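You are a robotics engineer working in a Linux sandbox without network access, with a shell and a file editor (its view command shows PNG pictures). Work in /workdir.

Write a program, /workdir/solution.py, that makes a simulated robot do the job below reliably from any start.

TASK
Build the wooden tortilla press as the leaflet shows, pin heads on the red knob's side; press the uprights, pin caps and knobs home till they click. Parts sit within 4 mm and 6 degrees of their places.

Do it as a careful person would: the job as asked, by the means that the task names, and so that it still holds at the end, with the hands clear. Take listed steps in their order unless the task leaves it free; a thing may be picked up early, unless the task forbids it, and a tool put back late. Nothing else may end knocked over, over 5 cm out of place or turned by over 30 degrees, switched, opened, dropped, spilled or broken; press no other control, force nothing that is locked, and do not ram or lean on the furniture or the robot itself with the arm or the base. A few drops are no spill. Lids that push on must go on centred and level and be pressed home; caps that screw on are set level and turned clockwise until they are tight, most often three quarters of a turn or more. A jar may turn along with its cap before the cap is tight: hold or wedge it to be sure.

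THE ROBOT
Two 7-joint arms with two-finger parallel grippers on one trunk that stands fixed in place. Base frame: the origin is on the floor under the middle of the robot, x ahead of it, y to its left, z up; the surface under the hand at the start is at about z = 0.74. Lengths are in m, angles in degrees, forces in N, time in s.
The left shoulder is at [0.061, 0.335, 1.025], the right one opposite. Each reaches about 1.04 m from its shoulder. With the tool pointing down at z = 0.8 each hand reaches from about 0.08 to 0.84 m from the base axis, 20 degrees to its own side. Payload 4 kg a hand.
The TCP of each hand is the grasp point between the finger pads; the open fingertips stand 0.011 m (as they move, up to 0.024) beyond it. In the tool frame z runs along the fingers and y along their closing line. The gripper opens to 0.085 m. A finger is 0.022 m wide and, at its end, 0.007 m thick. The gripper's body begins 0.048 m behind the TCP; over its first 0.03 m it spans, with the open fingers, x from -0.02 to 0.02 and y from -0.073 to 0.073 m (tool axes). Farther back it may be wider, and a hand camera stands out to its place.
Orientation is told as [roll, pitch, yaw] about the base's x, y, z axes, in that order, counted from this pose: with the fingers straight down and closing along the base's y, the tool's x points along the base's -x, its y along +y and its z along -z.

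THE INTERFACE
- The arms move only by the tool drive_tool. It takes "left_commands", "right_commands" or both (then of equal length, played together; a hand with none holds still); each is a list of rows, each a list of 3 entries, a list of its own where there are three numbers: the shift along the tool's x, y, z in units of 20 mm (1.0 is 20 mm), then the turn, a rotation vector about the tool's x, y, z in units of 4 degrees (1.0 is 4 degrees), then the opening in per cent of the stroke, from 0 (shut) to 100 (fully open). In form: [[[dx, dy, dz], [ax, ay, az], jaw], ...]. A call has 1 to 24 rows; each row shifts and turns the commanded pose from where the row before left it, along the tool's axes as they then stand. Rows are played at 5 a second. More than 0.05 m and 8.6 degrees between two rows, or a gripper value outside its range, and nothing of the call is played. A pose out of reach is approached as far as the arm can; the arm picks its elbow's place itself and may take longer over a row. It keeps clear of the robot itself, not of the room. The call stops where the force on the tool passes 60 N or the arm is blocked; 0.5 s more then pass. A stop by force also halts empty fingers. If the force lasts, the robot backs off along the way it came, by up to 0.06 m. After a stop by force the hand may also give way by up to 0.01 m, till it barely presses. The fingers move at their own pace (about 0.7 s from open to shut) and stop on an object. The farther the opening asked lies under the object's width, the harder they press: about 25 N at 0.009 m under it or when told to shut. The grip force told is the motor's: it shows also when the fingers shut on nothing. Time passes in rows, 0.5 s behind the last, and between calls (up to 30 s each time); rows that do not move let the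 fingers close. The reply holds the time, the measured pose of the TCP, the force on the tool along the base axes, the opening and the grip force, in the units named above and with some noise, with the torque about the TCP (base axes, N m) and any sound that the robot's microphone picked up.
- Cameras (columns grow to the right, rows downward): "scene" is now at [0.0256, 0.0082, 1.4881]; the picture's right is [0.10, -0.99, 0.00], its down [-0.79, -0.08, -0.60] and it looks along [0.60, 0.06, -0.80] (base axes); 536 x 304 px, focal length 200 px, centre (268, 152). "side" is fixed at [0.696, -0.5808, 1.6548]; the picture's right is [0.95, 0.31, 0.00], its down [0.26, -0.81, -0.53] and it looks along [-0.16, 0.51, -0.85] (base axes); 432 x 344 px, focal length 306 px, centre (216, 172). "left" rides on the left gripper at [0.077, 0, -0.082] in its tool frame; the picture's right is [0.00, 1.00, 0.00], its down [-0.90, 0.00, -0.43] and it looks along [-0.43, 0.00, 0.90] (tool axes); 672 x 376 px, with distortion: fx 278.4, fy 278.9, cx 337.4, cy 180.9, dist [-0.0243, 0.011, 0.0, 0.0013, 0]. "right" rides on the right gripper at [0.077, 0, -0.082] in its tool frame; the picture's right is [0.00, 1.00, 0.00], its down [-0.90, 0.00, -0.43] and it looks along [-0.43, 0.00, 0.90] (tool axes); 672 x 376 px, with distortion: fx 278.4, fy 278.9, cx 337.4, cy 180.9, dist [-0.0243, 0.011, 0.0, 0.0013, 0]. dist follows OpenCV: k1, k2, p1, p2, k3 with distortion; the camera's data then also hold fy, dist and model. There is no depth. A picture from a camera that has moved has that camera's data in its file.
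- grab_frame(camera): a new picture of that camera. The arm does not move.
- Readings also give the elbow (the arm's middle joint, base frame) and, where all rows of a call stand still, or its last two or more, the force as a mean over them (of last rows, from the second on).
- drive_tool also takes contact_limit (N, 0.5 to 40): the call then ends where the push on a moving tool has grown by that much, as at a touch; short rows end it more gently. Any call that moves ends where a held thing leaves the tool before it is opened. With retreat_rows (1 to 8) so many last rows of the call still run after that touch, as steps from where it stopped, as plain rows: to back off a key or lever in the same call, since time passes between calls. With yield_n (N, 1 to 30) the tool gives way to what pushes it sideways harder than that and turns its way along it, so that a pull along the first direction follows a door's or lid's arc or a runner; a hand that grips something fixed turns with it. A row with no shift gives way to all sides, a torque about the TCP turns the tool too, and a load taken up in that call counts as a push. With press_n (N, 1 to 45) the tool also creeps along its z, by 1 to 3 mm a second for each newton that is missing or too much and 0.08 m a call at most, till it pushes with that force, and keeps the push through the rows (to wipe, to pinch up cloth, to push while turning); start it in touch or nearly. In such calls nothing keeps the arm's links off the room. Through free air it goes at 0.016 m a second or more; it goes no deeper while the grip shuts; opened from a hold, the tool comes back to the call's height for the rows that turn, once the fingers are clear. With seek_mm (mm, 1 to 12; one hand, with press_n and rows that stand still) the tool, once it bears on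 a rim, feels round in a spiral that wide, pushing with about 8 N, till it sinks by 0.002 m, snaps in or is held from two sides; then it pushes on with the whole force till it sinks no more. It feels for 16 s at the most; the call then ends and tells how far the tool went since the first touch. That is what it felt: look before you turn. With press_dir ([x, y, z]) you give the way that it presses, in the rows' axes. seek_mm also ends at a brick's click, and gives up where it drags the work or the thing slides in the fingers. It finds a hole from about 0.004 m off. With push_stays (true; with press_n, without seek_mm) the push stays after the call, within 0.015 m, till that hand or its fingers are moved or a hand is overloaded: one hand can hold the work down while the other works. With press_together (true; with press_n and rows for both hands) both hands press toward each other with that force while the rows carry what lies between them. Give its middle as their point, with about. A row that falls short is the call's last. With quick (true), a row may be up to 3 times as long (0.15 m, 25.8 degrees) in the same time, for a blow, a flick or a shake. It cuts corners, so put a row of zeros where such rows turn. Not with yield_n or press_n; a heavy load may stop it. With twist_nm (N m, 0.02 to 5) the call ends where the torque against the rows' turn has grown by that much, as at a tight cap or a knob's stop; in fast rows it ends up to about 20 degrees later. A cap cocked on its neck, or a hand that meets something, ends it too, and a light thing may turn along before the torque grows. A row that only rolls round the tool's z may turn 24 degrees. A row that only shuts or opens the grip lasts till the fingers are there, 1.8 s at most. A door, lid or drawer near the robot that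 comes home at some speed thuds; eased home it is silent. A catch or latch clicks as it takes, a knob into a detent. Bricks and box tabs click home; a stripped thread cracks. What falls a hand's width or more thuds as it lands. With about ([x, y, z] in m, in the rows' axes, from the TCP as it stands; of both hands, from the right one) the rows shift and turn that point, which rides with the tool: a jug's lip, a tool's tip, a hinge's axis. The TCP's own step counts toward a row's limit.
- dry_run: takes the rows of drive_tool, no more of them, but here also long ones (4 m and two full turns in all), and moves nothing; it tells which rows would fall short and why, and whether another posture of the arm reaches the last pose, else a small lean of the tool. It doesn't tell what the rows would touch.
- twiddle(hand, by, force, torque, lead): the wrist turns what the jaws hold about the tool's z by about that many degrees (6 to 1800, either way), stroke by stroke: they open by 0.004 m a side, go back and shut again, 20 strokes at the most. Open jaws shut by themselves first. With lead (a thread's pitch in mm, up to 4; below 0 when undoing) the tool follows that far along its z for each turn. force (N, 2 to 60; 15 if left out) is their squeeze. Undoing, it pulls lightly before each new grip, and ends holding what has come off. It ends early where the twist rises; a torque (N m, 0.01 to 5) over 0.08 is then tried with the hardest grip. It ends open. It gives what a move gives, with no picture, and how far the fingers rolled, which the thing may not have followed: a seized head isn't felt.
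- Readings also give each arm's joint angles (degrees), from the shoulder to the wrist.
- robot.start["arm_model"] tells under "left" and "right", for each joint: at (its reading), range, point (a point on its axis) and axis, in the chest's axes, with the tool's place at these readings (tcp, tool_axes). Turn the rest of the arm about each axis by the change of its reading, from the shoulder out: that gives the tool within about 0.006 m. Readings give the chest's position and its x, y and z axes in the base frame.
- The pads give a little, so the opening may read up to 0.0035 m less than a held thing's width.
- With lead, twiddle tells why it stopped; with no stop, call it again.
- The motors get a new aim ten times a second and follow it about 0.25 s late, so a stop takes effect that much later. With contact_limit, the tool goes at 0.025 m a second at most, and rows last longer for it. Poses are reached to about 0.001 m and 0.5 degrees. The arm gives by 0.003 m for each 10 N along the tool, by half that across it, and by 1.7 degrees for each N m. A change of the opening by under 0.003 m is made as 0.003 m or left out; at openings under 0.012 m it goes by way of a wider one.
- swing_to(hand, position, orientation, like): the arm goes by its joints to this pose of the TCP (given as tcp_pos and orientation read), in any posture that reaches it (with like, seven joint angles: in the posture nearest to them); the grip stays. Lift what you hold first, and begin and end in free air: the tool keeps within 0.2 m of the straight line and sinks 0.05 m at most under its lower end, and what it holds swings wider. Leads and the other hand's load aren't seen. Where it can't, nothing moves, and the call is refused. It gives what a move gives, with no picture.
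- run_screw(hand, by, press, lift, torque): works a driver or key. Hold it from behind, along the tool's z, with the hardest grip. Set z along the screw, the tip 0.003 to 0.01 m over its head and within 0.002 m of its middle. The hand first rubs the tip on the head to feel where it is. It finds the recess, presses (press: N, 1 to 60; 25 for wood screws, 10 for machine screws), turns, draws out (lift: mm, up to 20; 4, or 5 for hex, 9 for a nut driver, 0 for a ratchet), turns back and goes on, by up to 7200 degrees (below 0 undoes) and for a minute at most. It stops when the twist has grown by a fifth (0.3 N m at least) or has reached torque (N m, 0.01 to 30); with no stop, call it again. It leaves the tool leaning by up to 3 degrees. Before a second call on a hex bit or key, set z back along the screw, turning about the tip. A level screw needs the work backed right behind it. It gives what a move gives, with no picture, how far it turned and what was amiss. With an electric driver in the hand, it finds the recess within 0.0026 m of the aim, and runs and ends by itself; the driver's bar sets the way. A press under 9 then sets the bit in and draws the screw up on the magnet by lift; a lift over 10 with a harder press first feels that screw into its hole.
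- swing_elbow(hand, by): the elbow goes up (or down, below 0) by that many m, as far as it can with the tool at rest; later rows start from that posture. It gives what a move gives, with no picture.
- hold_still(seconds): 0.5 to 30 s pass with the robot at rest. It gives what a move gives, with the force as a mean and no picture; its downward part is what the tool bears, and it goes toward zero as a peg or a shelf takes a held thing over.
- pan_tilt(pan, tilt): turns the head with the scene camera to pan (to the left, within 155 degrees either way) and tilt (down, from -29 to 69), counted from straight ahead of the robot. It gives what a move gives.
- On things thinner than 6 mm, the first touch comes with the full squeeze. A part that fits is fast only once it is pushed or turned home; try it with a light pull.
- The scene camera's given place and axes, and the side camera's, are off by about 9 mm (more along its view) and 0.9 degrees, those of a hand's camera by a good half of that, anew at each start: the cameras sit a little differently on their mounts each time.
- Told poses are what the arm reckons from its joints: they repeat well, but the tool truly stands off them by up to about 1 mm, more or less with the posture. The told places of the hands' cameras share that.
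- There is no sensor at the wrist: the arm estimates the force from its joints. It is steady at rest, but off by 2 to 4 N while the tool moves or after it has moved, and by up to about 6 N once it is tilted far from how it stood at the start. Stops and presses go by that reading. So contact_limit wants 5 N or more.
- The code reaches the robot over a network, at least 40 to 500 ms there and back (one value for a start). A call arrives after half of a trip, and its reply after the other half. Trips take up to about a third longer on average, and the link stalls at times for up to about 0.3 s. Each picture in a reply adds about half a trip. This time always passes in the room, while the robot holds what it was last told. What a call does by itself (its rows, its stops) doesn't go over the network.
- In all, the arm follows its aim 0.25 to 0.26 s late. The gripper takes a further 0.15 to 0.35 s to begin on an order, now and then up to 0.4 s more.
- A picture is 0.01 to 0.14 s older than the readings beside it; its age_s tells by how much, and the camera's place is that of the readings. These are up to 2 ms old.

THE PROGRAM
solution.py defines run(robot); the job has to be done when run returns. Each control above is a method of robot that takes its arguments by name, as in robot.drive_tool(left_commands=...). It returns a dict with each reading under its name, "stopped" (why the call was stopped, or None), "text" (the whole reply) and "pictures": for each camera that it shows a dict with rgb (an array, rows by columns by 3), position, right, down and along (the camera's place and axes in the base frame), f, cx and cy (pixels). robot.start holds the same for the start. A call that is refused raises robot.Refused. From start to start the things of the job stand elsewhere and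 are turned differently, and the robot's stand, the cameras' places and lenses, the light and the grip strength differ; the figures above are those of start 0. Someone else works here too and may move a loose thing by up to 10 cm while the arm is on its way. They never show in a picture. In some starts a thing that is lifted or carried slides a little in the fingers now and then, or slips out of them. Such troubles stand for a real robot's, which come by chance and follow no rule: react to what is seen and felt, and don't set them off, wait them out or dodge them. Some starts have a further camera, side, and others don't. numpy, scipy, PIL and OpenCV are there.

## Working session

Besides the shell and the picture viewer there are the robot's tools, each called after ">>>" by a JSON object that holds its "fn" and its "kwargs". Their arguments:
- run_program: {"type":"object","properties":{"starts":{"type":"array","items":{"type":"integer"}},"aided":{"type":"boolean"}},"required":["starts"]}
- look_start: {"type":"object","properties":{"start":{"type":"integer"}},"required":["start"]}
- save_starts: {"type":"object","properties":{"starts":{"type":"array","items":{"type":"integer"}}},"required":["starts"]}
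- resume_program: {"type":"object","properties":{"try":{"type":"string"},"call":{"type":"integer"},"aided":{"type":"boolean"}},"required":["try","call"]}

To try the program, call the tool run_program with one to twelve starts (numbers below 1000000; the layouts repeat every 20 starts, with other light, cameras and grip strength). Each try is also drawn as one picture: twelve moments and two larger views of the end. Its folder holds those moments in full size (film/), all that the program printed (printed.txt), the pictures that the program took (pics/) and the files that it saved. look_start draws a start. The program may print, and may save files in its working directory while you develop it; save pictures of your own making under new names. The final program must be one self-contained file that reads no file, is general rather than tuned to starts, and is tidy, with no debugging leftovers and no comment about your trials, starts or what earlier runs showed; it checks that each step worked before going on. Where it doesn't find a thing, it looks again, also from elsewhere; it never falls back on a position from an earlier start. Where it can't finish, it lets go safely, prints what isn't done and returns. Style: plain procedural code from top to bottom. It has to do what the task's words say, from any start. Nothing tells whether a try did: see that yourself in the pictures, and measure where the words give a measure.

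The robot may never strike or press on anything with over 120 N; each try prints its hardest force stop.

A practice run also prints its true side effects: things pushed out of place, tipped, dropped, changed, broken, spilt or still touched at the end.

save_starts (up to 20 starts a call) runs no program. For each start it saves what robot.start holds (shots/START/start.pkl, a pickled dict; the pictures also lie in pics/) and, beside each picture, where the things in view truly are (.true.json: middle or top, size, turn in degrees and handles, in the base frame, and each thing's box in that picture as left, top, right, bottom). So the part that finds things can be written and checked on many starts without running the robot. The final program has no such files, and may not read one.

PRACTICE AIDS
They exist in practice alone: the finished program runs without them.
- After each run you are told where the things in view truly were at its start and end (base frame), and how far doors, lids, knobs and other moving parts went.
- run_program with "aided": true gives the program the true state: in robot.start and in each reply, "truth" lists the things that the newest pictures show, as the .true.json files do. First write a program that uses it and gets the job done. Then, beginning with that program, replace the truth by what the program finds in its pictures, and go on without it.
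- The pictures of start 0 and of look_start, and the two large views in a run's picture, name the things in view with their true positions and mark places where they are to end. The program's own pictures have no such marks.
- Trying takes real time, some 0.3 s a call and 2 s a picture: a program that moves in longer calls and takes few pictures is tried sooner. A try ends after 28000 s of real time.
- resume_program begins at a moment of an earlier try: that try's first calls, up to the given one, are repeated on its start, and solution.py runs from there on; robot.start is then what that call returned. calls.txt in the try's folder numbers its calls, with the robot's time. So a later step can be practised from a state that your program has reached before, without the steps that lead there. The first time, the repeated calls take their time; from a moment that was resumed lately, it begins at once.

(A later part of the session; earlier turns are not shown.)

```bash
cd /workdir; cat p5_b_see.py; cat dbg.py
```

```text
# ---------------------------------------------------------------- keeping track of things

SURVEY = {"left": ((0.55, 0.40), (0.64, 0.14), (0.45, 0.22)), "right": ((0.46, -0.08), (0.66, -0.14), (0.54, -0.36))}
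OVERHEAD = frame(np.array([[0, -1, 0], [-1, 0, 0], [0, 0, -1.0]]).T)
WHOLE_TABLE = np.array([SEARCH_CORNER, SEARCH_CORNER + SEARCH_SIZE])
SMALL_PARTS = (["cheek 1", "cheek 2", "post 1", "post 2"], ["long pin", "short pin"], ["cap 1", "cap 2"],
               ["red knob"], ["green knob"])
SEEN = 0.45     # the least quality of a fit that is believed
ON_TABLE = freedom((0.003, 0.003, 0.0003), (0, 0, 4))
ON_BASE = freedom((0.003, 0.003, 0.0007), (0, 0, 1.5))
FINE = freedom((0.001, 0.001, 0.0005), (0, 0, 0.3))
SEATED = freedom((0.002, 0.002, 0.001), (0.3, 0.3, 1.5))


def middle_of(name):
    return carry(PARTS[name], shape(name)["middle"])


def steadied(name, pose):
    """The pose of a loose part, let down on what it lies on, where it nearly is so: exactly level, or for a round
    part on its side, tipped till it lies lowest."""
    up, middle = np.abs(pose[2, :3]).argmax(), carry(pose, shape(name)["middle"])
    if name in BUILT or name in ("lever", "leaflet") or not (abs(pose[2, up]) > (0.99 if kind(name) in ROUND else 0.999) or lies_round(name, pose)):
        return pose
    top = heights({n: p for n, p in PARTS.items() if name not in FLOORED and n != name and middle_of(n)[2] < middle[2]})
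    if lies_round(name, pose):
        tips = np.radians(np.arange(-6, 6.1, 0.25))[:, None] * unit(np.cross(EZ, pose[:3, 2]))
        tries = np.array([twisted(pose, np.append(np.zeros(3), tip), middle) for tip in tips])
        sinks = headroom(cv2.erode(top, np.ones((5, 5))), tries, part_cloud(name))
        pose, sink = tries[sinks.argmax()], sinks.max()
    else:
        pose = twisted(pose, np.append(np.zeros(3), np.cross(pose[:3, up] / pose[2, up], EZ)), middle)
        sink = carry(pose, shape(name)["corners"])[:, 2].min() - height_at(top, middle)
    return moved(pose, -sink * EZ) if abs(sink) < 0.004 else pose


def note(name, pose):
    PARTS.update(with_riders(name, pose))
    if name in BUILT:
        BUILT[name] = inv(PARTS["base"]) @ pose


def confirm(name, views, starts=None, free=None, least=SEEN):
    """Corrects the part's pose from the views; tells whether it is there at all."""
    quality, pose = refit(name, views, world(), starts or [PARTS[name]], free)
    least *= 0.75 if name in PIN_SHAFT else 1   # steel shows its edges faintly
    dbg("confirm", name, quality, (np.array(apart(PARTS[name], pose)) * (1000, 1)).round(1))
    if quality > least:
        note(name, pose if free is not None else steadied(name, pose))
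    return quality > least


def confirm_hinged(name, views):
    """Corrects the pose of the plate or the lever, which have some play about their hinges."""
    hinge = shift(0, SLOT_Y * (name == "plate"), 0)
    starts = [PARTS[name] @ hinge @ turn(EZ, yaw) @ inv(hinge) for yaw in (0, -1.3, 1.3)]
    confirm(name, views, starts, freedom((0.001, 0.0004, 0.0003), (0, 0, 0.6), PARTS["base"][:3, :3]), 0.35)


def survey(offset):
    """Pictures of the whole table from above."""
    views = []
    for hand in [hand for hand in HANDS if hand not in HELD]:
        park(OTHER[hand])
        set_jaws(hand, STROKE)
        for x, y in SURVEY[hand]:
            if go(hand, [shift(x + offset, y - offset, TABLE["z"] + 0.41) @ OVERHEAD @ inv(MOUNT[hand])]):
                views.append(snap(hand))
    return views


def collect(names, views, zone, least, **options):
    """Finds as many of the named parts as the views show well enough."""
    names = [name for name in names if name not in world()]
    while names:
        quality, name, pose = search(names, views, world(), zone, **options)
        if quality < least:
            break
        dbg("found", name, quality)
        note(name, steadied(name, pose))
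        names.remove(name)
        if name in ("base", "block", "lever"):
            confirm(name, views, look_alikes(name, pose), least=least)


def work_zone():
    """The table without the end where other people's things lie."""
    zone = WHOLE_TABLE.copy()
    if "board" in PARTS:
        zone[1, 1] = PARTS["board"][1, 3] + 0.22
    return zone


def find_large(views):
    """Finds the base and the block, by one camera at a time, since the two may not agree yet."""
    for least in (0.5, 0.2):
        for own in filter(None, ([view for view in views if view["hand"] == hand] for hand in HANDS[::-1])):
            for name in ("base", "block"):
                collect([name], own, WHOLE_TABLE, least, reaches=(16, 10, 6, 4, 3, 2), count=2)
    need("base" in PARTS, "the base isn't found")


def find_rest(views):
    for name in ("board", "plate", "lever"):
        collect([name], views, work_zone(), 0.25, count=3)
    for names in SMALL_PARTS:
        collect(names, views, work_zone(), 0.35)


def find_leaflet(views):
    """It stands behind the base, in the way of the arms."""
    zone = PARTS["base"][:2, 3] + np.array([(0.15, -0.25), (0.55, 0.25)])
    collect(["leaflet"], views, zone, 0.01, reaches=(14, 12, 10, 8, 6, 4, 3, 2), count=4)


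def calibrate(views):
    """Corrects the cameras' seats on the hands together with the poses of the base and the block."""
    names = [name for name in ("base", "block") if name in PARTS]
    for reaches in [(24, 20, 16, 13, 8, 5, 3), (13, 13, 6, 4, 3, 2), (3, 2, 2, 1.5, 1.5, 1.5)]:
        groups = [([name], freedom((0.004, 0.004, 0), (0, 0, 1))) for name in names]
        PARTS.update(fit(views, PARTS, groups, reaches, freedom((0.004,) * 3, (0.6,) * 3))[0])


def get_bearings(offset):
    """Surveys the table, calibrates both cameras on the base and finds every part."""
    views = survey(offset)
    PARTS.clear()
    find_table(views)
    find_large(views)
    calibrate(views)
    find_leaflet(views)
    find_rest(views)
    near = []
    for hand in HANDS[::-1]:
        park(OTHER[hand])
        side = ARM[hand]["side"]
        for x, y in ((0.8, 0), (0.1, -0.8 * side), (-0.3, 0.2 * side), (0.4, 0.6 * side)):
            near += filter(None, [look(hand, middle_of("base"), 0.25, unit(np.array([x, y, -1.0])))])
    calibrate(views + near)
    for name in [name for name in PARTS if name not in ("base", "block")]:
        del PARTS[name]
    for name in list(PARTS):
        confirm(name, views + near, look_alikes(name, PARTS[name]))
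    find_leaflet(views + near)
    find_rest(views)
    need(all(refit("base", [view], PARTS, [PARTS["base"]], freedom((0.001,) * 3, (0, 0, 0.3)))[0] > SEEN for view in near),
         "the base isn't where it was")


def forget(name):
    if name in PARTS:
        LOST[name] = PARTS.pop(name)
    BUILT.pop(name, None)


def close_ups(name, spot):
    """Pictures of the spot from all round, from as near as suits the part."""
    distance = 0.16 + 0.6 * shape(name)["size"].max()
    hand = min(HANDS, key=lambda h: np.linalg.norm(spot - ARM[h]["shoulder"]))
    park(OTHER[hand])
    set_jaws(hand, STROKE)
    return list(filter(None, (look(hand, spot, distance, unit(np.array([x, y, -1.0])))
                              for x, y in ((0.9, 0), (0, 0.9), (-0.7, 0), (0, -0.9)))))


def suspects(name, views, hints):
    """Places where the part may be: hints that suit the views, spots of its colour, and where it last was."""
    maps, top = [evidence(view, shape(name)["colour"], PARTS) for view in views], heights(PARTS)
    fits = sorted((judge(name, pose, views, maps, PARTS, (5, 4, 3, 2, 1.5), likely=True) for pose in hints), key=lambda f: -f[0])
    spots = [carry(pose, shape(name)["middle"]) for quality, _, pose in fits if quality > SEEN]
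    spots += [np.append(middle, height_at(top, middle) + 0.012) for middle, _ in patches(views, maps, work_zone())[:4]]
    return spots + [carry(pose, shape(name)["middle"]) for pose in hints[:1]]


def hunt(names, views):
    """Looks closely at each place where a missing one of these parts may be, till none is missing."""
    missing, visited = [name for name in names if name not in PARTS], []
    hints = {name: ([LOST[name]] if name in LOST else []) + seats(name, PARTS) for name in missing}
    for spot in [spot for name in missing for spot in suspects(name, views, hints[name])]:
        if missing and all(np.linalg.norm(spot - other) > 0.035 for other in visited):
            visited.append(spot)
            near = close_ups(missing[0], spot)
            while missing and len(near) > 1:
                quality, name, pose = max((make_out(name, near, PARTS, spot, hints[name]) for name in missing), key=lambda f: f[0])
                if quality < 0.5:
                    break
                note(name, steadied(name, pose))
                missing.remove(name)
                dbg("hunted", name, quality, truth_of(name))


def find_base(views):
    """Finds the base again, with all that is built on it: where it was, by its colour, or near where it was."""
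    last = PARTS["base"]
    if not confirm("base", views, least=0.62):
        others = {name: pose for name, pose in PARTS.items() if name not in with_riders("base", last)}
        pose = search(["base"], views, others, work_zone(), reaches=(16, 10, 6, 4, 3, 2), count=3)[2]
        near = [last @ shift(x, y, 0) @ turn(EZ, yaw) for x, y in circle(0.018, 6) for yaw in (-5, 5)]
        need(confirm("base", views, [last] + near + look_alikes("base", last if pose is None else pose), least=0.42), "the base isn't found")


def take_stock(offset):
    """Looks over the whole table again and searches for all that isn't where it was; with a full hand, only for the base."""
    views, were = survey(offset), dict(PARTS)
    find_base(views)
    for name in set(HINGED) & set(HOME):
        confirm_hinged(name, views)
    if HELD:
        return
    for name in [name for name in PARTS if name not in ("base", "leaflet") and name not in BUILT]:
        if not confirm(name, views, least=0.6 if name in PIN_SHAFT else 0.42):
            forget(name)
    find_large(views)
    for name in [name for name in BUILT if name not in HOME]:
        near = close_ups(name, middle_of(name))
        confirm("base", near, free=ON_BASE)
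        if not confirm(name, near, [PARTS[name], were[name]], SEATED):
            forget(name)
    collect(["board"], views, work_zone(), 0.25, count=3)
    for names in (["plate"], ["lever"], *SMALL_PARTS):
        hunt(names, views)


import pickle as _pk, time as _time
_snap0, _act0 = snap, act
_LOGF = open("log.txt", "a")
np.set_printoptions(precision=4, suppress=True, linewidth=200)
_LOG = {"n": 0, "calls": 0, "tag": ""}
def dbg(*a):
    print("[%d %.0fs/%.0f]" % (_LOG["calls"], NOW.get("clock", 0), _time.process_time()), *[np.round(x, 4) if isinstance(x, (np.ndarray, float)) else x for x in a], file=_LOGF, flush=True)
def act(control, **arguments):
    _LOG["calls"] += 1
    try:
        r = _act0(control, **arguments)
    except Exception as e:
        dbg("REFUSED", control, str(e)[:200]); raise
    extra = [l for l in r["text"].split("\n") if not l.startswith(("left_", "right_", "clock", "chest", "head pan", "stops so far", "left joints", "right joints", "truth"))]
    if control != "grab_frame" and (extra or control == "swing_to"): dbg("  ", control, {k: v for k, v in arguments.items() if "commands" not in k and k not in ("like", "position", "orientation", "press_dir")}, extra)
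    return r
_dry0 = passes_dry_run
def passes_dry_run(hand, path):
    _LOG["calls"] += 1
    ok = _dry0(hand, path)
    if not ok: dbg("dry run failed", hand, path[-1][:3, 3])
    return ok
def snap(hand):
    v = _snap0(hand)
    pic = dict(NOW["pictures"][hand]); pic["rgb"] = cv2.imencode(".png", np.asarray(pic["rgb"]))[1]
    _pk.dump(dict(pic=pic, hand=hand, r={k: x for k, x in NOW.items() if k not in ("pictures", "robot", "text", "arm_model")}, parts=dict(PARTS), held=dict(HELD), built=dict(BUILT), mount=dict(MOUNT), table=dict(TABLE), call=_LOG["calls"]),
             open("v%03d_%s%s.pkl" % (_LOG["n"], hand, _LOG["tag"]), "wb"))
    v["id"] = _LOG["n"]; _LOG["n"] += 1
    return v
_NAMES={'tortilla press base':'base','press plate':'plate','press lever':'lever','hinge cheek':'cheek','lever post':'post','long pin':'long pin','short pin':'short pin','pin cap':'cap','small red knob':'red knob','large green knob':'green knob','socket block':'block','parts board':'board','leaflet':'leaflet'}
def truth_poses(things):
    P={}
    for t in things:
        if t['name'] not in _NAMES: continue
        k=_NAMES[t['name']]; n=k
        if k in('cheek','post','cap'): n=k+(' 2' if k+' 1' in P else ' 1')
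        R=turn(EZ,t['yaw'])
        if k in('cheek','post') and t['tilt']>45: R=R@turn(EY,90)
        P[n]=frame(at=t['centre'])@R@frame(at=-MODELS[k]['middle'])
    return P

def truth_err(tag=""):
    if "truth" not in NOW: return
    out=[]
    for t in NOW["truth"]:
        k=_NAMES.get(t["name"])
        W=world(); c=[(np.linalg.norm(carry(W[n],shape(n)["middle"])-t["centre"]),n) for n in W if kind(n)==k]
        if c:
            n=min(c)[1]; out.append("%s %s"%(n,((carry(W[n],shape(n)["middle"])-t["centre"])*1000).round(1)))
    dbg("est-truth",tag,"; ".join(out))
def F(h): return np.round(NOW[h+"_force"],1)
def lean_of(p): return round(float(np.degrees(np.arccos(np.clip(-p[2,2],-1,1)))))
def grip_change(here,grip,pose):
    a=inv(here)@pose; d=a@inv(grip)
    return ((d[:3,3])*1000).round(1), np.degrees(rotvec(d[:3,:3])).round(1)
def truth_of(n):
    if n is None or "truth" not in NOW: return ""
    W=world(); m=carry(W[n],shape(n)["middle"])
    c=[t for t in NOW["truth"] if _NAMES.get(t["name"])==kind(n)]
    if not c: return n+" unseen"
    t=min(c,key=lambda t:np.linalg.norm(m-t["centre"]))
    return "%s err %s tilt %d/%d"%(n,((m-t["centre"])*1000).round(1),np.degrees(np.arccos(np.clip(W[n][2,2],-1,1))),t["tilt"])
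def checkpoint(tag,**more):
    _pk.dump(dict(LOST=LOST,HOME=HOME,PARTS=PARTS,HELD=HELD,BUILT=BUILT,TABLE=TABLE,MOUNT=MOUNT,GREEN=GREEN,ARM=ARM,NOW={k:v for k,v in NOW.items() if k.endswith((" jaw"," grasp"," lifted"," origin"))},calls=_LOG["calls"],n=_LOG["n"],more=more),open("ck%04d.pkl"%_LOG["calls"],"wb")); dbg("CHECKPOINT",tag)
def restore(robot):
    import base64; d=_pk.loads(base64.b64decode(_CK))
    NOW.update(robot.start,robot=robot)
    for k in "PARTS HELD BUILT TABLE MOUNT GREEN ARM NOW".split(): globals()[k].update(d[k])
    HOME.extend(d["HOME"]); LOST.update(d.get("LOST",{}))
    _LOG["calls"]=d["calls"]; _LOG["n"]=d["n"]; return d["more"]
def rel(job,hand,name=None):
    p=inv(goal_of(job))@world()[name or HELD[hand][0]]
    return "%s %s"%((p[:3,3]*1000).round(1),np.degrees(rotvec(p[:3,:3])).round(1) if kind(name or HELD[hand][0]) in("plate","lever") else np.degrees(p[:2,2]).round(1))
def dev_start(robot, steps):
    if "_CK" in globals(): steps += restore(robot)["steps"]
    return "start"
```

```bash
cd /workdir; cat p1_geom.py p2_fit.py
```

```text
"""Builds the wooden tortilla press in the order of its leaflet.

Every part has a small model of convex solids. Colour finds the parts in the hand cameras'
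pictures, the models' edges place them exactly, and a height map of the table tells which
grasps and paths are free. Poses are 4 x 4 matrices in the base frame; lengths are in m.
"""
import cv2
import numpy as np
from scipy.spatial import ConvexHull
from scipy.spatial.transform import Rotation

HANDS = ("left", "right")
OTHER = {"left": "right", "right": "left"}
EX, EY, EZ = np.eye(3)
STROKE = 0.085
TOOL_DOWN = np.diag([-1.0, 1.0, -1.0])


# ---------------------------------------------------------------- poses

def unit(v):
    return v / np.maximum(np.linalg.norm(v, axis=-1, keepdims=True), 1e-12)


def frame(rotation=None, at=(0, 0, 0)):
    pose = np.eye(4)
    pose[:3, 3] = at
    if rotation is not None:
        pose[:3, :3] = rotation
    return pose


def shift(x, y, z):
    return frame(at=(x, y, z))


def turn(axis, degrees):
    return frame(Rotation.from_rotvec(np.radians(degrees) * unit(np.asarray(axis, float))).as_matrix())


def moved(pose, by):
    return frame(at=by) @ pose


def inv(pose):
    return np.linalg.inv(pose)


def carry(pose, points):
    return points @ pose[:3, :3].T + pose[:3, 3]


def rotvec(rotation):
    return Rotation.from_matrix(rotation).as_rotvec()


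def apart(a, b):
    """Distance (m) and angle (degrees) between two poses."""
    return np.linalg.norm(a[:3, 3] - b[:3, 3]), np.degrees(np.linalg.norm(rotvec(a[:3, :3].T @ b[:3, :3])))


def twisted(pose, twist, about):
    rotation = Rotation.from_rotvec(twist[3:]).as_matrix()
    return frame(rotation, about + twist[:3] - rotation @ about) @ pose


# ---------------------------------------------------------------- shapes

def box(x, y, z):
    return np.array([[a, b, c] for a in x for b in y for c in z], float)


def circle(radius, count=24):
    angles = np.arange(count) * 2 * np.pi / count
    return radius * np.column_stack([np.cos(angles), np.sin(angles)])


def lathe(*profile):
    """Points of a body turned about z, from (radius, z) pairs."""
    return np.vstack([np.column_stack([circle(r), np.full(24, z)]) for r, z in profile])


def slab(half, outline):
    """Points of an outline in (y, z), drawn out along x."""
    return np.array([[x, y, z] for x in (-half, half) for y, z in outline])


def solid(points):
    hull = ConvexHull(points)
    edges = []
    for i, neighbours in enumerate(hull.neighbors):
        for k, j in enumerate(neighbours):
            if j > i and hull.equations[i, :3] @ hull.equations[j, :3] < 0.9999:
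                a, b = points[np.delete(hull.simplices[i], k)]
                edges.append([a, b, hull.equations[i, :3], hull.equations[j, :3]])
    corners = points[hull.vertices]
    middle = (corners.min(0) + corners.max(0)) / 2
    return {"planes": np.unique(np.round(hull.equations, 6), axis=0), "corners": corners, "edges": edges,
            "faces": points[hull.simplices], "middle": middle,
            "radius": np.linalg.norm(corners - middle, axis=1).max()}


def mark(loop, normal):
    """Edges of an outline that lies in a face, such as the rim of a hole."""
    return [[a, b, normal, normal] for a, b in zip(loop, np.roll(loop, 1, axis=0))]


def slot(x, y, half=(0.0063, 0.0123)):
    return mark(np.array([[x + a * half[0], y + b * half[1], 0] for a, b in ((-1, -1), (1, -1), (1, 1), (-1, 1))]), EZ)


def bore(half, y, z):
    rim = circle(SINK_RADIUS, 16) + (y, z)
    return [e for s in (-1, 1) for e in mark(np.column_stack([np.full(16, s * half), rim]), s * EX)]


def skin(solids, spacing):
    """Points spread over the surface of the solids."""
    points = []
    for body in solids:
        for face in body["faces"]:
            a, b, c = np.roll(face, -np.argmin([np.linalg.norm(face[i - 1] - face[i - 2]) for i in range(3)]), axis=0)
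            s = np.linspace(0, 1, int(max(np.linalg.norm(b - a), np.linalg.norm(c - a)) / spacing * 1.5) + 2)
            t = np.linspace(0, 1, int(np.linalg.norm(c - b) / spacing * 1.5) + 2)
            points.append((a + s[:, None, None] * (b - a + t[None, :, None] * (c - b))).reshape(-1, 3))
    points = np.vstack(points)
    cells = np.round(points / spacing)
    order = np.argsort(-np.abs(points - points.mean(0)).sum(1))
    kept = points[order][np.unique(cells[order], axis=0, return_index=True)[1]]
    return np.vstack([kept] + [body["corners"] for body in solids])


def model(colour, bodies, marks=(), spacing=0.002):
    """A part: its solids, and sample points along every edge that a picture may show."""
    solids = [solid(points) for points in bodies]
    samples = []
    for a, b, n1, n2 in [e for body in solids for e in body["edges"]] + list(marks):
        length = np.linalg.norm(b - a)
        count = max(1, int(round(length / (spacing if length > 0.03 else 0.002))))
        samples += [[a + (b - a) * (k + 0.5) / count, (b - a) / length, n1, n2] for k in range(count)]
    at, along, n1, n2 = np.array(samples).transpose(1, 0, 2)
    bend = (n1 * n2).sum(1)
    corners = np.vstack([body["corners"] for body in solids])
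    return {"colour": colour, "solids": solids, "corners": corners, "at": at, "along": along, "n1": n1, "n2": n2,
            "sharp": (bend < 0.6) | (bend > 0.99999), "middle": (corners.min(0) + corners.max(0)) / 2,
            "size": np.ptp(corners, axis=0)}


# ---------------------------------------------------------------- the kit

SINK_RADIUS = 0.0062
TENON = 0.018
CHEEK_X, POST_X, SLOT_Y = 0.034, 0.022, 0.110
CHEEK_HOLE, POST_HOLE = 0.020, 0.060
BASE_THICK, BLOCK_THICK, BOARD_THICK = 0.032, 0.028, 0.006
PLATE_PEG = np.array([0.057, -0.0575, 0.020])
LEVER_PEG = np.array([0.0, 0.228, 0.013])
PEG_HEIGHT = 0.012
PIN_HEAD = 0.014
PIN_SHAFT = {"long pin": 0.099, "short pin": 0.075}
CAP_HEIGHT = 0.016
SOCKET_X, SOCKET_Y = (-0.085, -0.028, 0.028, 0.085), 0.07


def upright(hole):
    arch = [(-0.018, 0), (0.018, 0)] + [(y, hole + z) for y, z in circle(0.018) if z > -1e-9]
    tenon = box((-0.006, 0.006), (-0.012, 0.012), (-TENON, 0.002))
    return model("dark", [slab(0.009, arch), tenon], bore(0.009, 0, hole))


def stud(colour, height, bodies=(), marks=()):
    """A pin's head or its cap: a short cylinder with a flat, chamfered end."""
    end = (0.0095, height)
    return model(colour, [lathe((0.011, 0), (0.011, height - 0.0019), end), *bodies], [*mark(lathe(end), EZ), *marks])


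def pin(shaft):
    step = 0.011 - shaft
    return stud("steel", PIN_HEAD, [lathe((0.005, 0.001), (0.005, step + 0.001), (0.004, step)),
                                    lathe((0.0036, step + 0.001), (0.0036, 0.002 - shaft), (0.002, -shaft))])


def knob(colour, *head):
    return model(colour, [lathe((0.011, 0), (0.011, head[0][1] + 0.001)), lathe(*head)], mark(lathe((0.0043, 0)), -EZ))


def peg(at):
    return lathe((0.004, -0.001), (0.004, PEG_HEIGHT)) + at


MODELS = {
    "base": model("wood", [box((-0.09, 0.09), (-0.14, 0.14), (-BASE_THICK, 0))],
                  [e for s in (-1, 1) for e in slot(s * CHEEK_X, SLOT_Y) + slot(s * POST_X, -SLOT_Y)], 0.005),
    "plate": model("wood", [box((-0.085, 0.085), (-0.085, 0.085), (0, 0.020)),
                            box((-0.012, 0.012), (-0.070, 0.074), (0.019, 0.047)),
                            slab(0.024, [(0.0665, 0.004), (0.0665, 0.036)] + list(circle(0.016) + (SLOT_Y, CHEEK_HOLE))),
                            peg(PLATE_PEG)], bore(0.024, SLOT_Y, CHEEK_HOLE), 0.004),
    "lever": model("wood", [slab(0.012, [(0.250, -0.013), (0.250, 0.013)] + list(circle(0.013))), peg(LEVER_PEG)],
                   bore(0.012, 0, 0), 0.004),
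    "cheek": upright(CHEEK_HOLE),
    "post": upright(POST_HOLE),
    "long pin": pin(PIN_SHAFT["long pin"]),
    "short pin": pin(PIN_SHAFT["short pin"]),
    "cap": stud("brass", CAP_HEIGHT, marks=mark(lathe((0.004, 0)), -EZ)),
    "red knob": knob("red", (0.0114, 0.015), (0.0138, 0.020), (0.0137, 0.022), (0.0124, 0.025), (0.0085, 0.0278)),
    "green knob": knob("green", (0.018, 0.0175), (0.021, 0.0212), (0.021, 0.0255), (0.0197, 0.030), (0.0105, 0.0358)),
    "block": model("pale", [box((-0.115, 0.115), (-0.105, 0.105), (-BLOCK_THICK, 0))],
                   [e for x in SOCKET_X for e in slot(x, SOCKET_Y, (0.0067, 0.0127))], 0.005),
    "board": model("white", [box((-0.135, 0.135), (-0.15, 0.15), (-BOARD_THICK, 0))], (), 0.008),
    "leaflet": model("white", [slab(0.21, [(0, 0), (0.135, 0.265), (0.193, 0)])], (), 0.01),
}


def kind(name):
    return name.rstrip(" 12")


def shape(name):
    return MODELS[kind(name)]


# ---------------------------------------------------------------- the gripper

def tip_reach(gap):
    """How far the fingertips stand beyond the TCP at this opening."""
    return np.sqrt(0.0572 ** 2 - (gap / 2 - 0.0052) ** 2) - 0.0328


def finger_bodies(gap):
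    half, tip, share = gap / 2, tip_reach(gap), gap / STROKE
    knuckle = (0.056 + 0.012 * share ** 0.8, -0.062 - 0.026 * share)
    links = [(half + 0.001, tip - 0.040), (half + 0.014, tip - 0.039), (half + 0.032, tip - 0.043),
             (half + 0.033, tip - 0.053), (0.006, -0.078), (0.035, -0.097)] + list(circle(0.007, 6) + knuckle)
    one = [box((-0.011, 0.011), (half, half + 0.007), (tip - 0.0375, tip)),
           slab(0.008, [(half + 0.006, tip - 0.004), (half + 0.012, tip - 0.006), (half + 0.014, tip - 0.040),
                        (half + 0.006, tip - 0.040)]),
           slab(0.0195, links)]
    return [points * (1, side, 1) for points in one for side in (1, -1)]


HAND_BODIES = [slab(0.0195, [(-0.02, -0.047), (0.02, -0.047), (-0.042, -0.08), (0.042, -0.08), (-0.04, -0.1), (0.04, -0.1)]),
               lathe((0.039, -0.096), (0.039, -0.16)),
               lathe((0.041, -0.16), (0.046, -0.35)),
               box((-0.058, -0.03), (-0.019, 0.019), (-0.12, -0.082)),
               np.array([[x, y, z] for y in (-0.016, 0.016) for x, z in
                         ((0.066, -0.094), (0.091, -0.082), (0.102, -0.105), (0.077, -0.118), (0.036, -0.126))]),
               box((0.03, 0.088), (-0.046, 0.046), (-0.171, -0.142))]


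# ---------------------------------------------------------------- pictures and edge fitting

CAMERA_AXES = np.array([[0, 1, 0], [-0.9026, 0, -0.4305], [-0.4305, 0, 0.9026]]).T
MOUNT = {hand: frame(CAMERA_AXES, (0.077, 0, -0.0811)) for hand in HANDS}
VIEW_SWAY = 0.0002
WIDE = 12       # pixels; edges that may be farther off than this are matched all together


def make_view(hand, picture, tools, gaps):
    """A picture without lens distortion, with the places of both hands when it was taken."""
    lens = np.array([[picture["f"], 0, picture["cx"]], [0, picture.get("fy", picture["f"]), picture["cy"]], [0, 0, 1]])
    height, width = picture["rgb"].shape[:2]
    maps = cv2.initUndistortRectifyMap(lens, np.array(picture.get("dist", np.zeros(5)), float), None, lens,
                                       (width, height), cv2.CV_32FC1)
    rgb = cv2.remap(np.asarray(picture["rgb"], np.float32), *maps, cv2.INTER_CUBIC, borderMode=cv2.BORDER_REPLICATE)
    rgb = np.clip(rgb, 0, 255)
    red, green, blue = np.moveaxis(cv2.GaussianBlur(rgb, (0, 0), 0.6), 2, 0) + 15
    tones = np.dstack([np.sqrt((red + 2 * green + blue) / 400) * 2, 1.5 * np.log(red / green), 0.7 * np.log(blue / green)])
    return {"hand": hand, "lens": lens, "rgb": rgb, "tones": tones, "tools": tools, "gaps": gaps}


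def camera(view):
    return view["tools"][view["hand"]] @ MOUNT[view["hand"]]


def project(view, points):
    """Pixels of points in the base frame, and the points in the camera's frame."""
    local = carry(inv(camera(view)), points)
    return (local / np.maximum(local[..., 2:], 0.005)) @ view["lens"][:2].T, local


def inside(view, pixels, border):
    height, width = view["rgb"].shape[:2]
    return ((pixels > border) & (pixels < (width - 1 - border, height - 1 - border))).all(-1)


def hand_solids(view):
    if "hands" not in view:
        view["hands"] = [(view["tools"][hand], solid(points)) for hand in HANDS
                         for points in finger_bodies(view["gaps"][hand]) + HAND_BODIES[:1 if hand == view["hand"] else None]]
    return view["hands"]


def hidden(points, eye, bodies, grow):
    """Which points lie behind one of the placed solids, when these are grown by so much."""
    result = np.zeros(len(points), bool)
    rays = unit(points - eye)
    for pose, body in bodies:
        towards = carry(pose, body["middle"]) - eye
        near = np.flatnonzero(~result & (towards @ towards - (rays @ towards) ** 2 < (body["radius"] + abs(grow)) ** 2))
        if len(near):
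            normals = body["planes"][:, :3] @ pose[:3, :3].T
            offsets = body["planes"][:, 3] - normals @ pose[:3, 3] - grow
            here, there = points[near] @ normals.T + offsets, eye @ normals.T + offsets
            cut = here / np.where(np.abs(here - there) < 1e-12, 1e-12, here - there)
            enter = np.where(here > 0, np.where(there > 0, np.inf, cut), 0).max(1)
            result[near] = enter < np.where((there > 0) & (here <= 0), cut, 1).min(1)
    return result


def placed_solids(poses, names):
    return [(poses[name], body) for name in names for body in shape(name)["solids"]]


def visible_edges(view, name, poses):
    """Indices of the part's edge samples that the view shows."""
    part, eye = shape(name), camera(view)[:3, 3]
    towards = unit(carry(inv(poses[name]), eye) - part["at"])
    one, two = (part["n1"] * towards).sum(1), (part["n2"] * towards).sum(1)
    outline, across = one * two < 0, np.abs((part["along"] * towards).sum(1)) < 0.93
    index = np.flatnonzero(across & (outline | (part["sharp"] & (np.minimum(one, two) > 0.2))))
    points = carry(poses[name], part["at"][index])
    pixels, local = project(view, points)
    keep = inside(view, pixels, 5) & (local[:, 2] > 0.03)
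    index, points = index[keep], points[keep]
    keep = ~hidden(points, eye, placed_solids(poses, [n for n in poses if n != "leaflet" or n == name]), -0.0003)
    index, points = index[keep], points[keep]
    return index[~hidden(points, eye, hand_solids(view), 0.0012)]


def match_edges(view, points, along, reach):
    """Looks across each edge for the picture's edge: its offset in pixels, its strength, and
    how that offset changes as the point moves."""
    pixels, local = project(view, points)
    tangent = unit(project(view, points + 0.0005 * along)[0] - pixels)
    normal = tangent @ [[0, 1], [-1, 0]]
    steps = np.arange(-reach - 1.5, reach + 1.51, 0.5)
    profile = 0
    for side in (-1, 0, 1):
        spots = pixels[:, None] + steps[:, None] * normal[:, None] + side * tangent[:, None]
        profile = profile + cv2.remap(view["tones"], spots.astype(np.float32), None, cv2.INTER_LINEAR,
                                      borderMode=cv2.BORDER_REPLICATE) / 3
    slope = np.linalg.norm(profile[:, 4:] + profile[:, 3:-1] - profile[:, 1:-3] - profile[:, :-4], axis=2) / 3
    steps, before, here, after = steps[3:-3], slope[:, :-2], slope[:, 1:-1], slope[:, 2:]
    peaks = np.where((here >= before) & (here > after), here, 0)
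    likely = np.exp(-(steps / reach) ** 2)
    if reach > WIDE:
        shifts = normal @ np.vstack([circle(radius, 6 * radius + 1) for radius in range(reach)]).T
        votes = np.take_along_axis(np.minimum(here, 0.12), np.round(2 * (shifts - steps[0])).astype(int), 1).sum(0)
        likely = np.exp(-((steps - shifts[:, votes.argmax(), None]) / 2.5) ** 2)
    best = np.arange(len(points)), np.argmax(peaks * likely, axis=1)
    fine = 0.25 * (before - after)[best] / np.minimum((before - 2 * here + after)[best], -1e-6)
    scaled = normal * np.diag(view["lens"])[:2] / local[:, 2:]
    change = np.column_stack([scaled, -(scaled * local[:, :2]).sum(1) / local[:, 2]]) @ camera(view)[:3, :3].T
    return steps[best[1]] + np.clip(fine, -0.5, 0.5), peaks[best], change


def freedom(shifts, degrees, axes=np.eye(3)):
    """The twists that a fit may use, each as large as its expected error."""
    twists = np.zeros((6, 6))
    twists[:3, :3], twists[3:, 3:] = axes * shifts, axes * np.radians(degrees)
    return twists


def fit(views, poses, groups, reaches=(5, 4, 3, 2, 2, 1.5), mounts=None):
    """Moves each group of parts, given as (names, freedom), until its edges lie on those of the
    pictures. With mounts (a freedom), the cameras' seats on the hands are corrected too.
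    Returns the new poses and, for each group, how many edge points were found and how many sought."""
    poses = dict(poses)
    size = 6 * len(groups) + 12 + 3 * len(views)
    total, shown = np.zeros(size), {}
    for step, reach in enumerate(reaches):
        system, pull = np.eye(size), -total
        found = np.zeros((len(groups), 2))
        pivots = [carry(poses[names[0]], shape(names[0])["middle"]) for names, _ in groups]
        for v, view in enumerate(views):
            lens_pose = camera(view)
            seat, sway = 6 * (len(groups) + HANDS.index(view["hand"])), 6 * len(groups) + 12 + 3 * v
            for g, (names, free) in enumerate(groups):
                for name in names:
                    if step % 2 == 0:
                        shown[v, name] = visible_edges(view, name, poses)
                    index = shown[v, name]
                    if len(index) == 0:
                        continue
                    points = carry(poses[name], shape(name)["at"][index])
                    offset, strength, change = match_edges(view, points, shape(name)["along"][index] @ poses[name][:3, :3].T, reach)
                    rows = np.zeros((len(index), size))
                    rows[:, 6 * g:6 * g + 6] = np.hstack([change, np.cross(points - pivots[g], change)]) @ free
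                    if mounts is not None:
                        local = change @ lens_pose[:3, :3]
                        rows[:, seat:seat + 6] = -np.hstack([local, np.cross(carry(inv(lens_pose), points), local)]) @ mounts
                    rows[:, sway:sway + 3] = change * VIEW_SWAY
                    offset = offset - rows[:, sway:sway + 3] @ total[sway:sway + 3]
                    weight = np.clip((strength - 0.015) / 0.06, 0, 1) / (1 + (offset / (0.3 * reach)) ** 2) / reach ** 2
                    system += rows.T @ (rows * weight[:, None])
                    pull = pull + rows.T @ (weight * offset)
                    found[g] += np.sum((strength > 0.03) & (np.abs(offset) < 1)), len(index)
        change = np.linalg.solve(system, pull)
        total += change
        for g, (names, free) in enumerate(groups):
            for name in names:
                poses[name] = twisted(poses[name], free @ change[6 * g:6 * g + 6], pivots[g])
        for k, hand in enumerate(HANDS if mounts is not None else ()):
            seat = 6 * (len(groups) + k)
            MOUNT[hand] = MOUNT[hand] @ twisted(np.eye(4), mounts @ change[seat:seat + 6], np.zeros(3))
    return poses, found
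```

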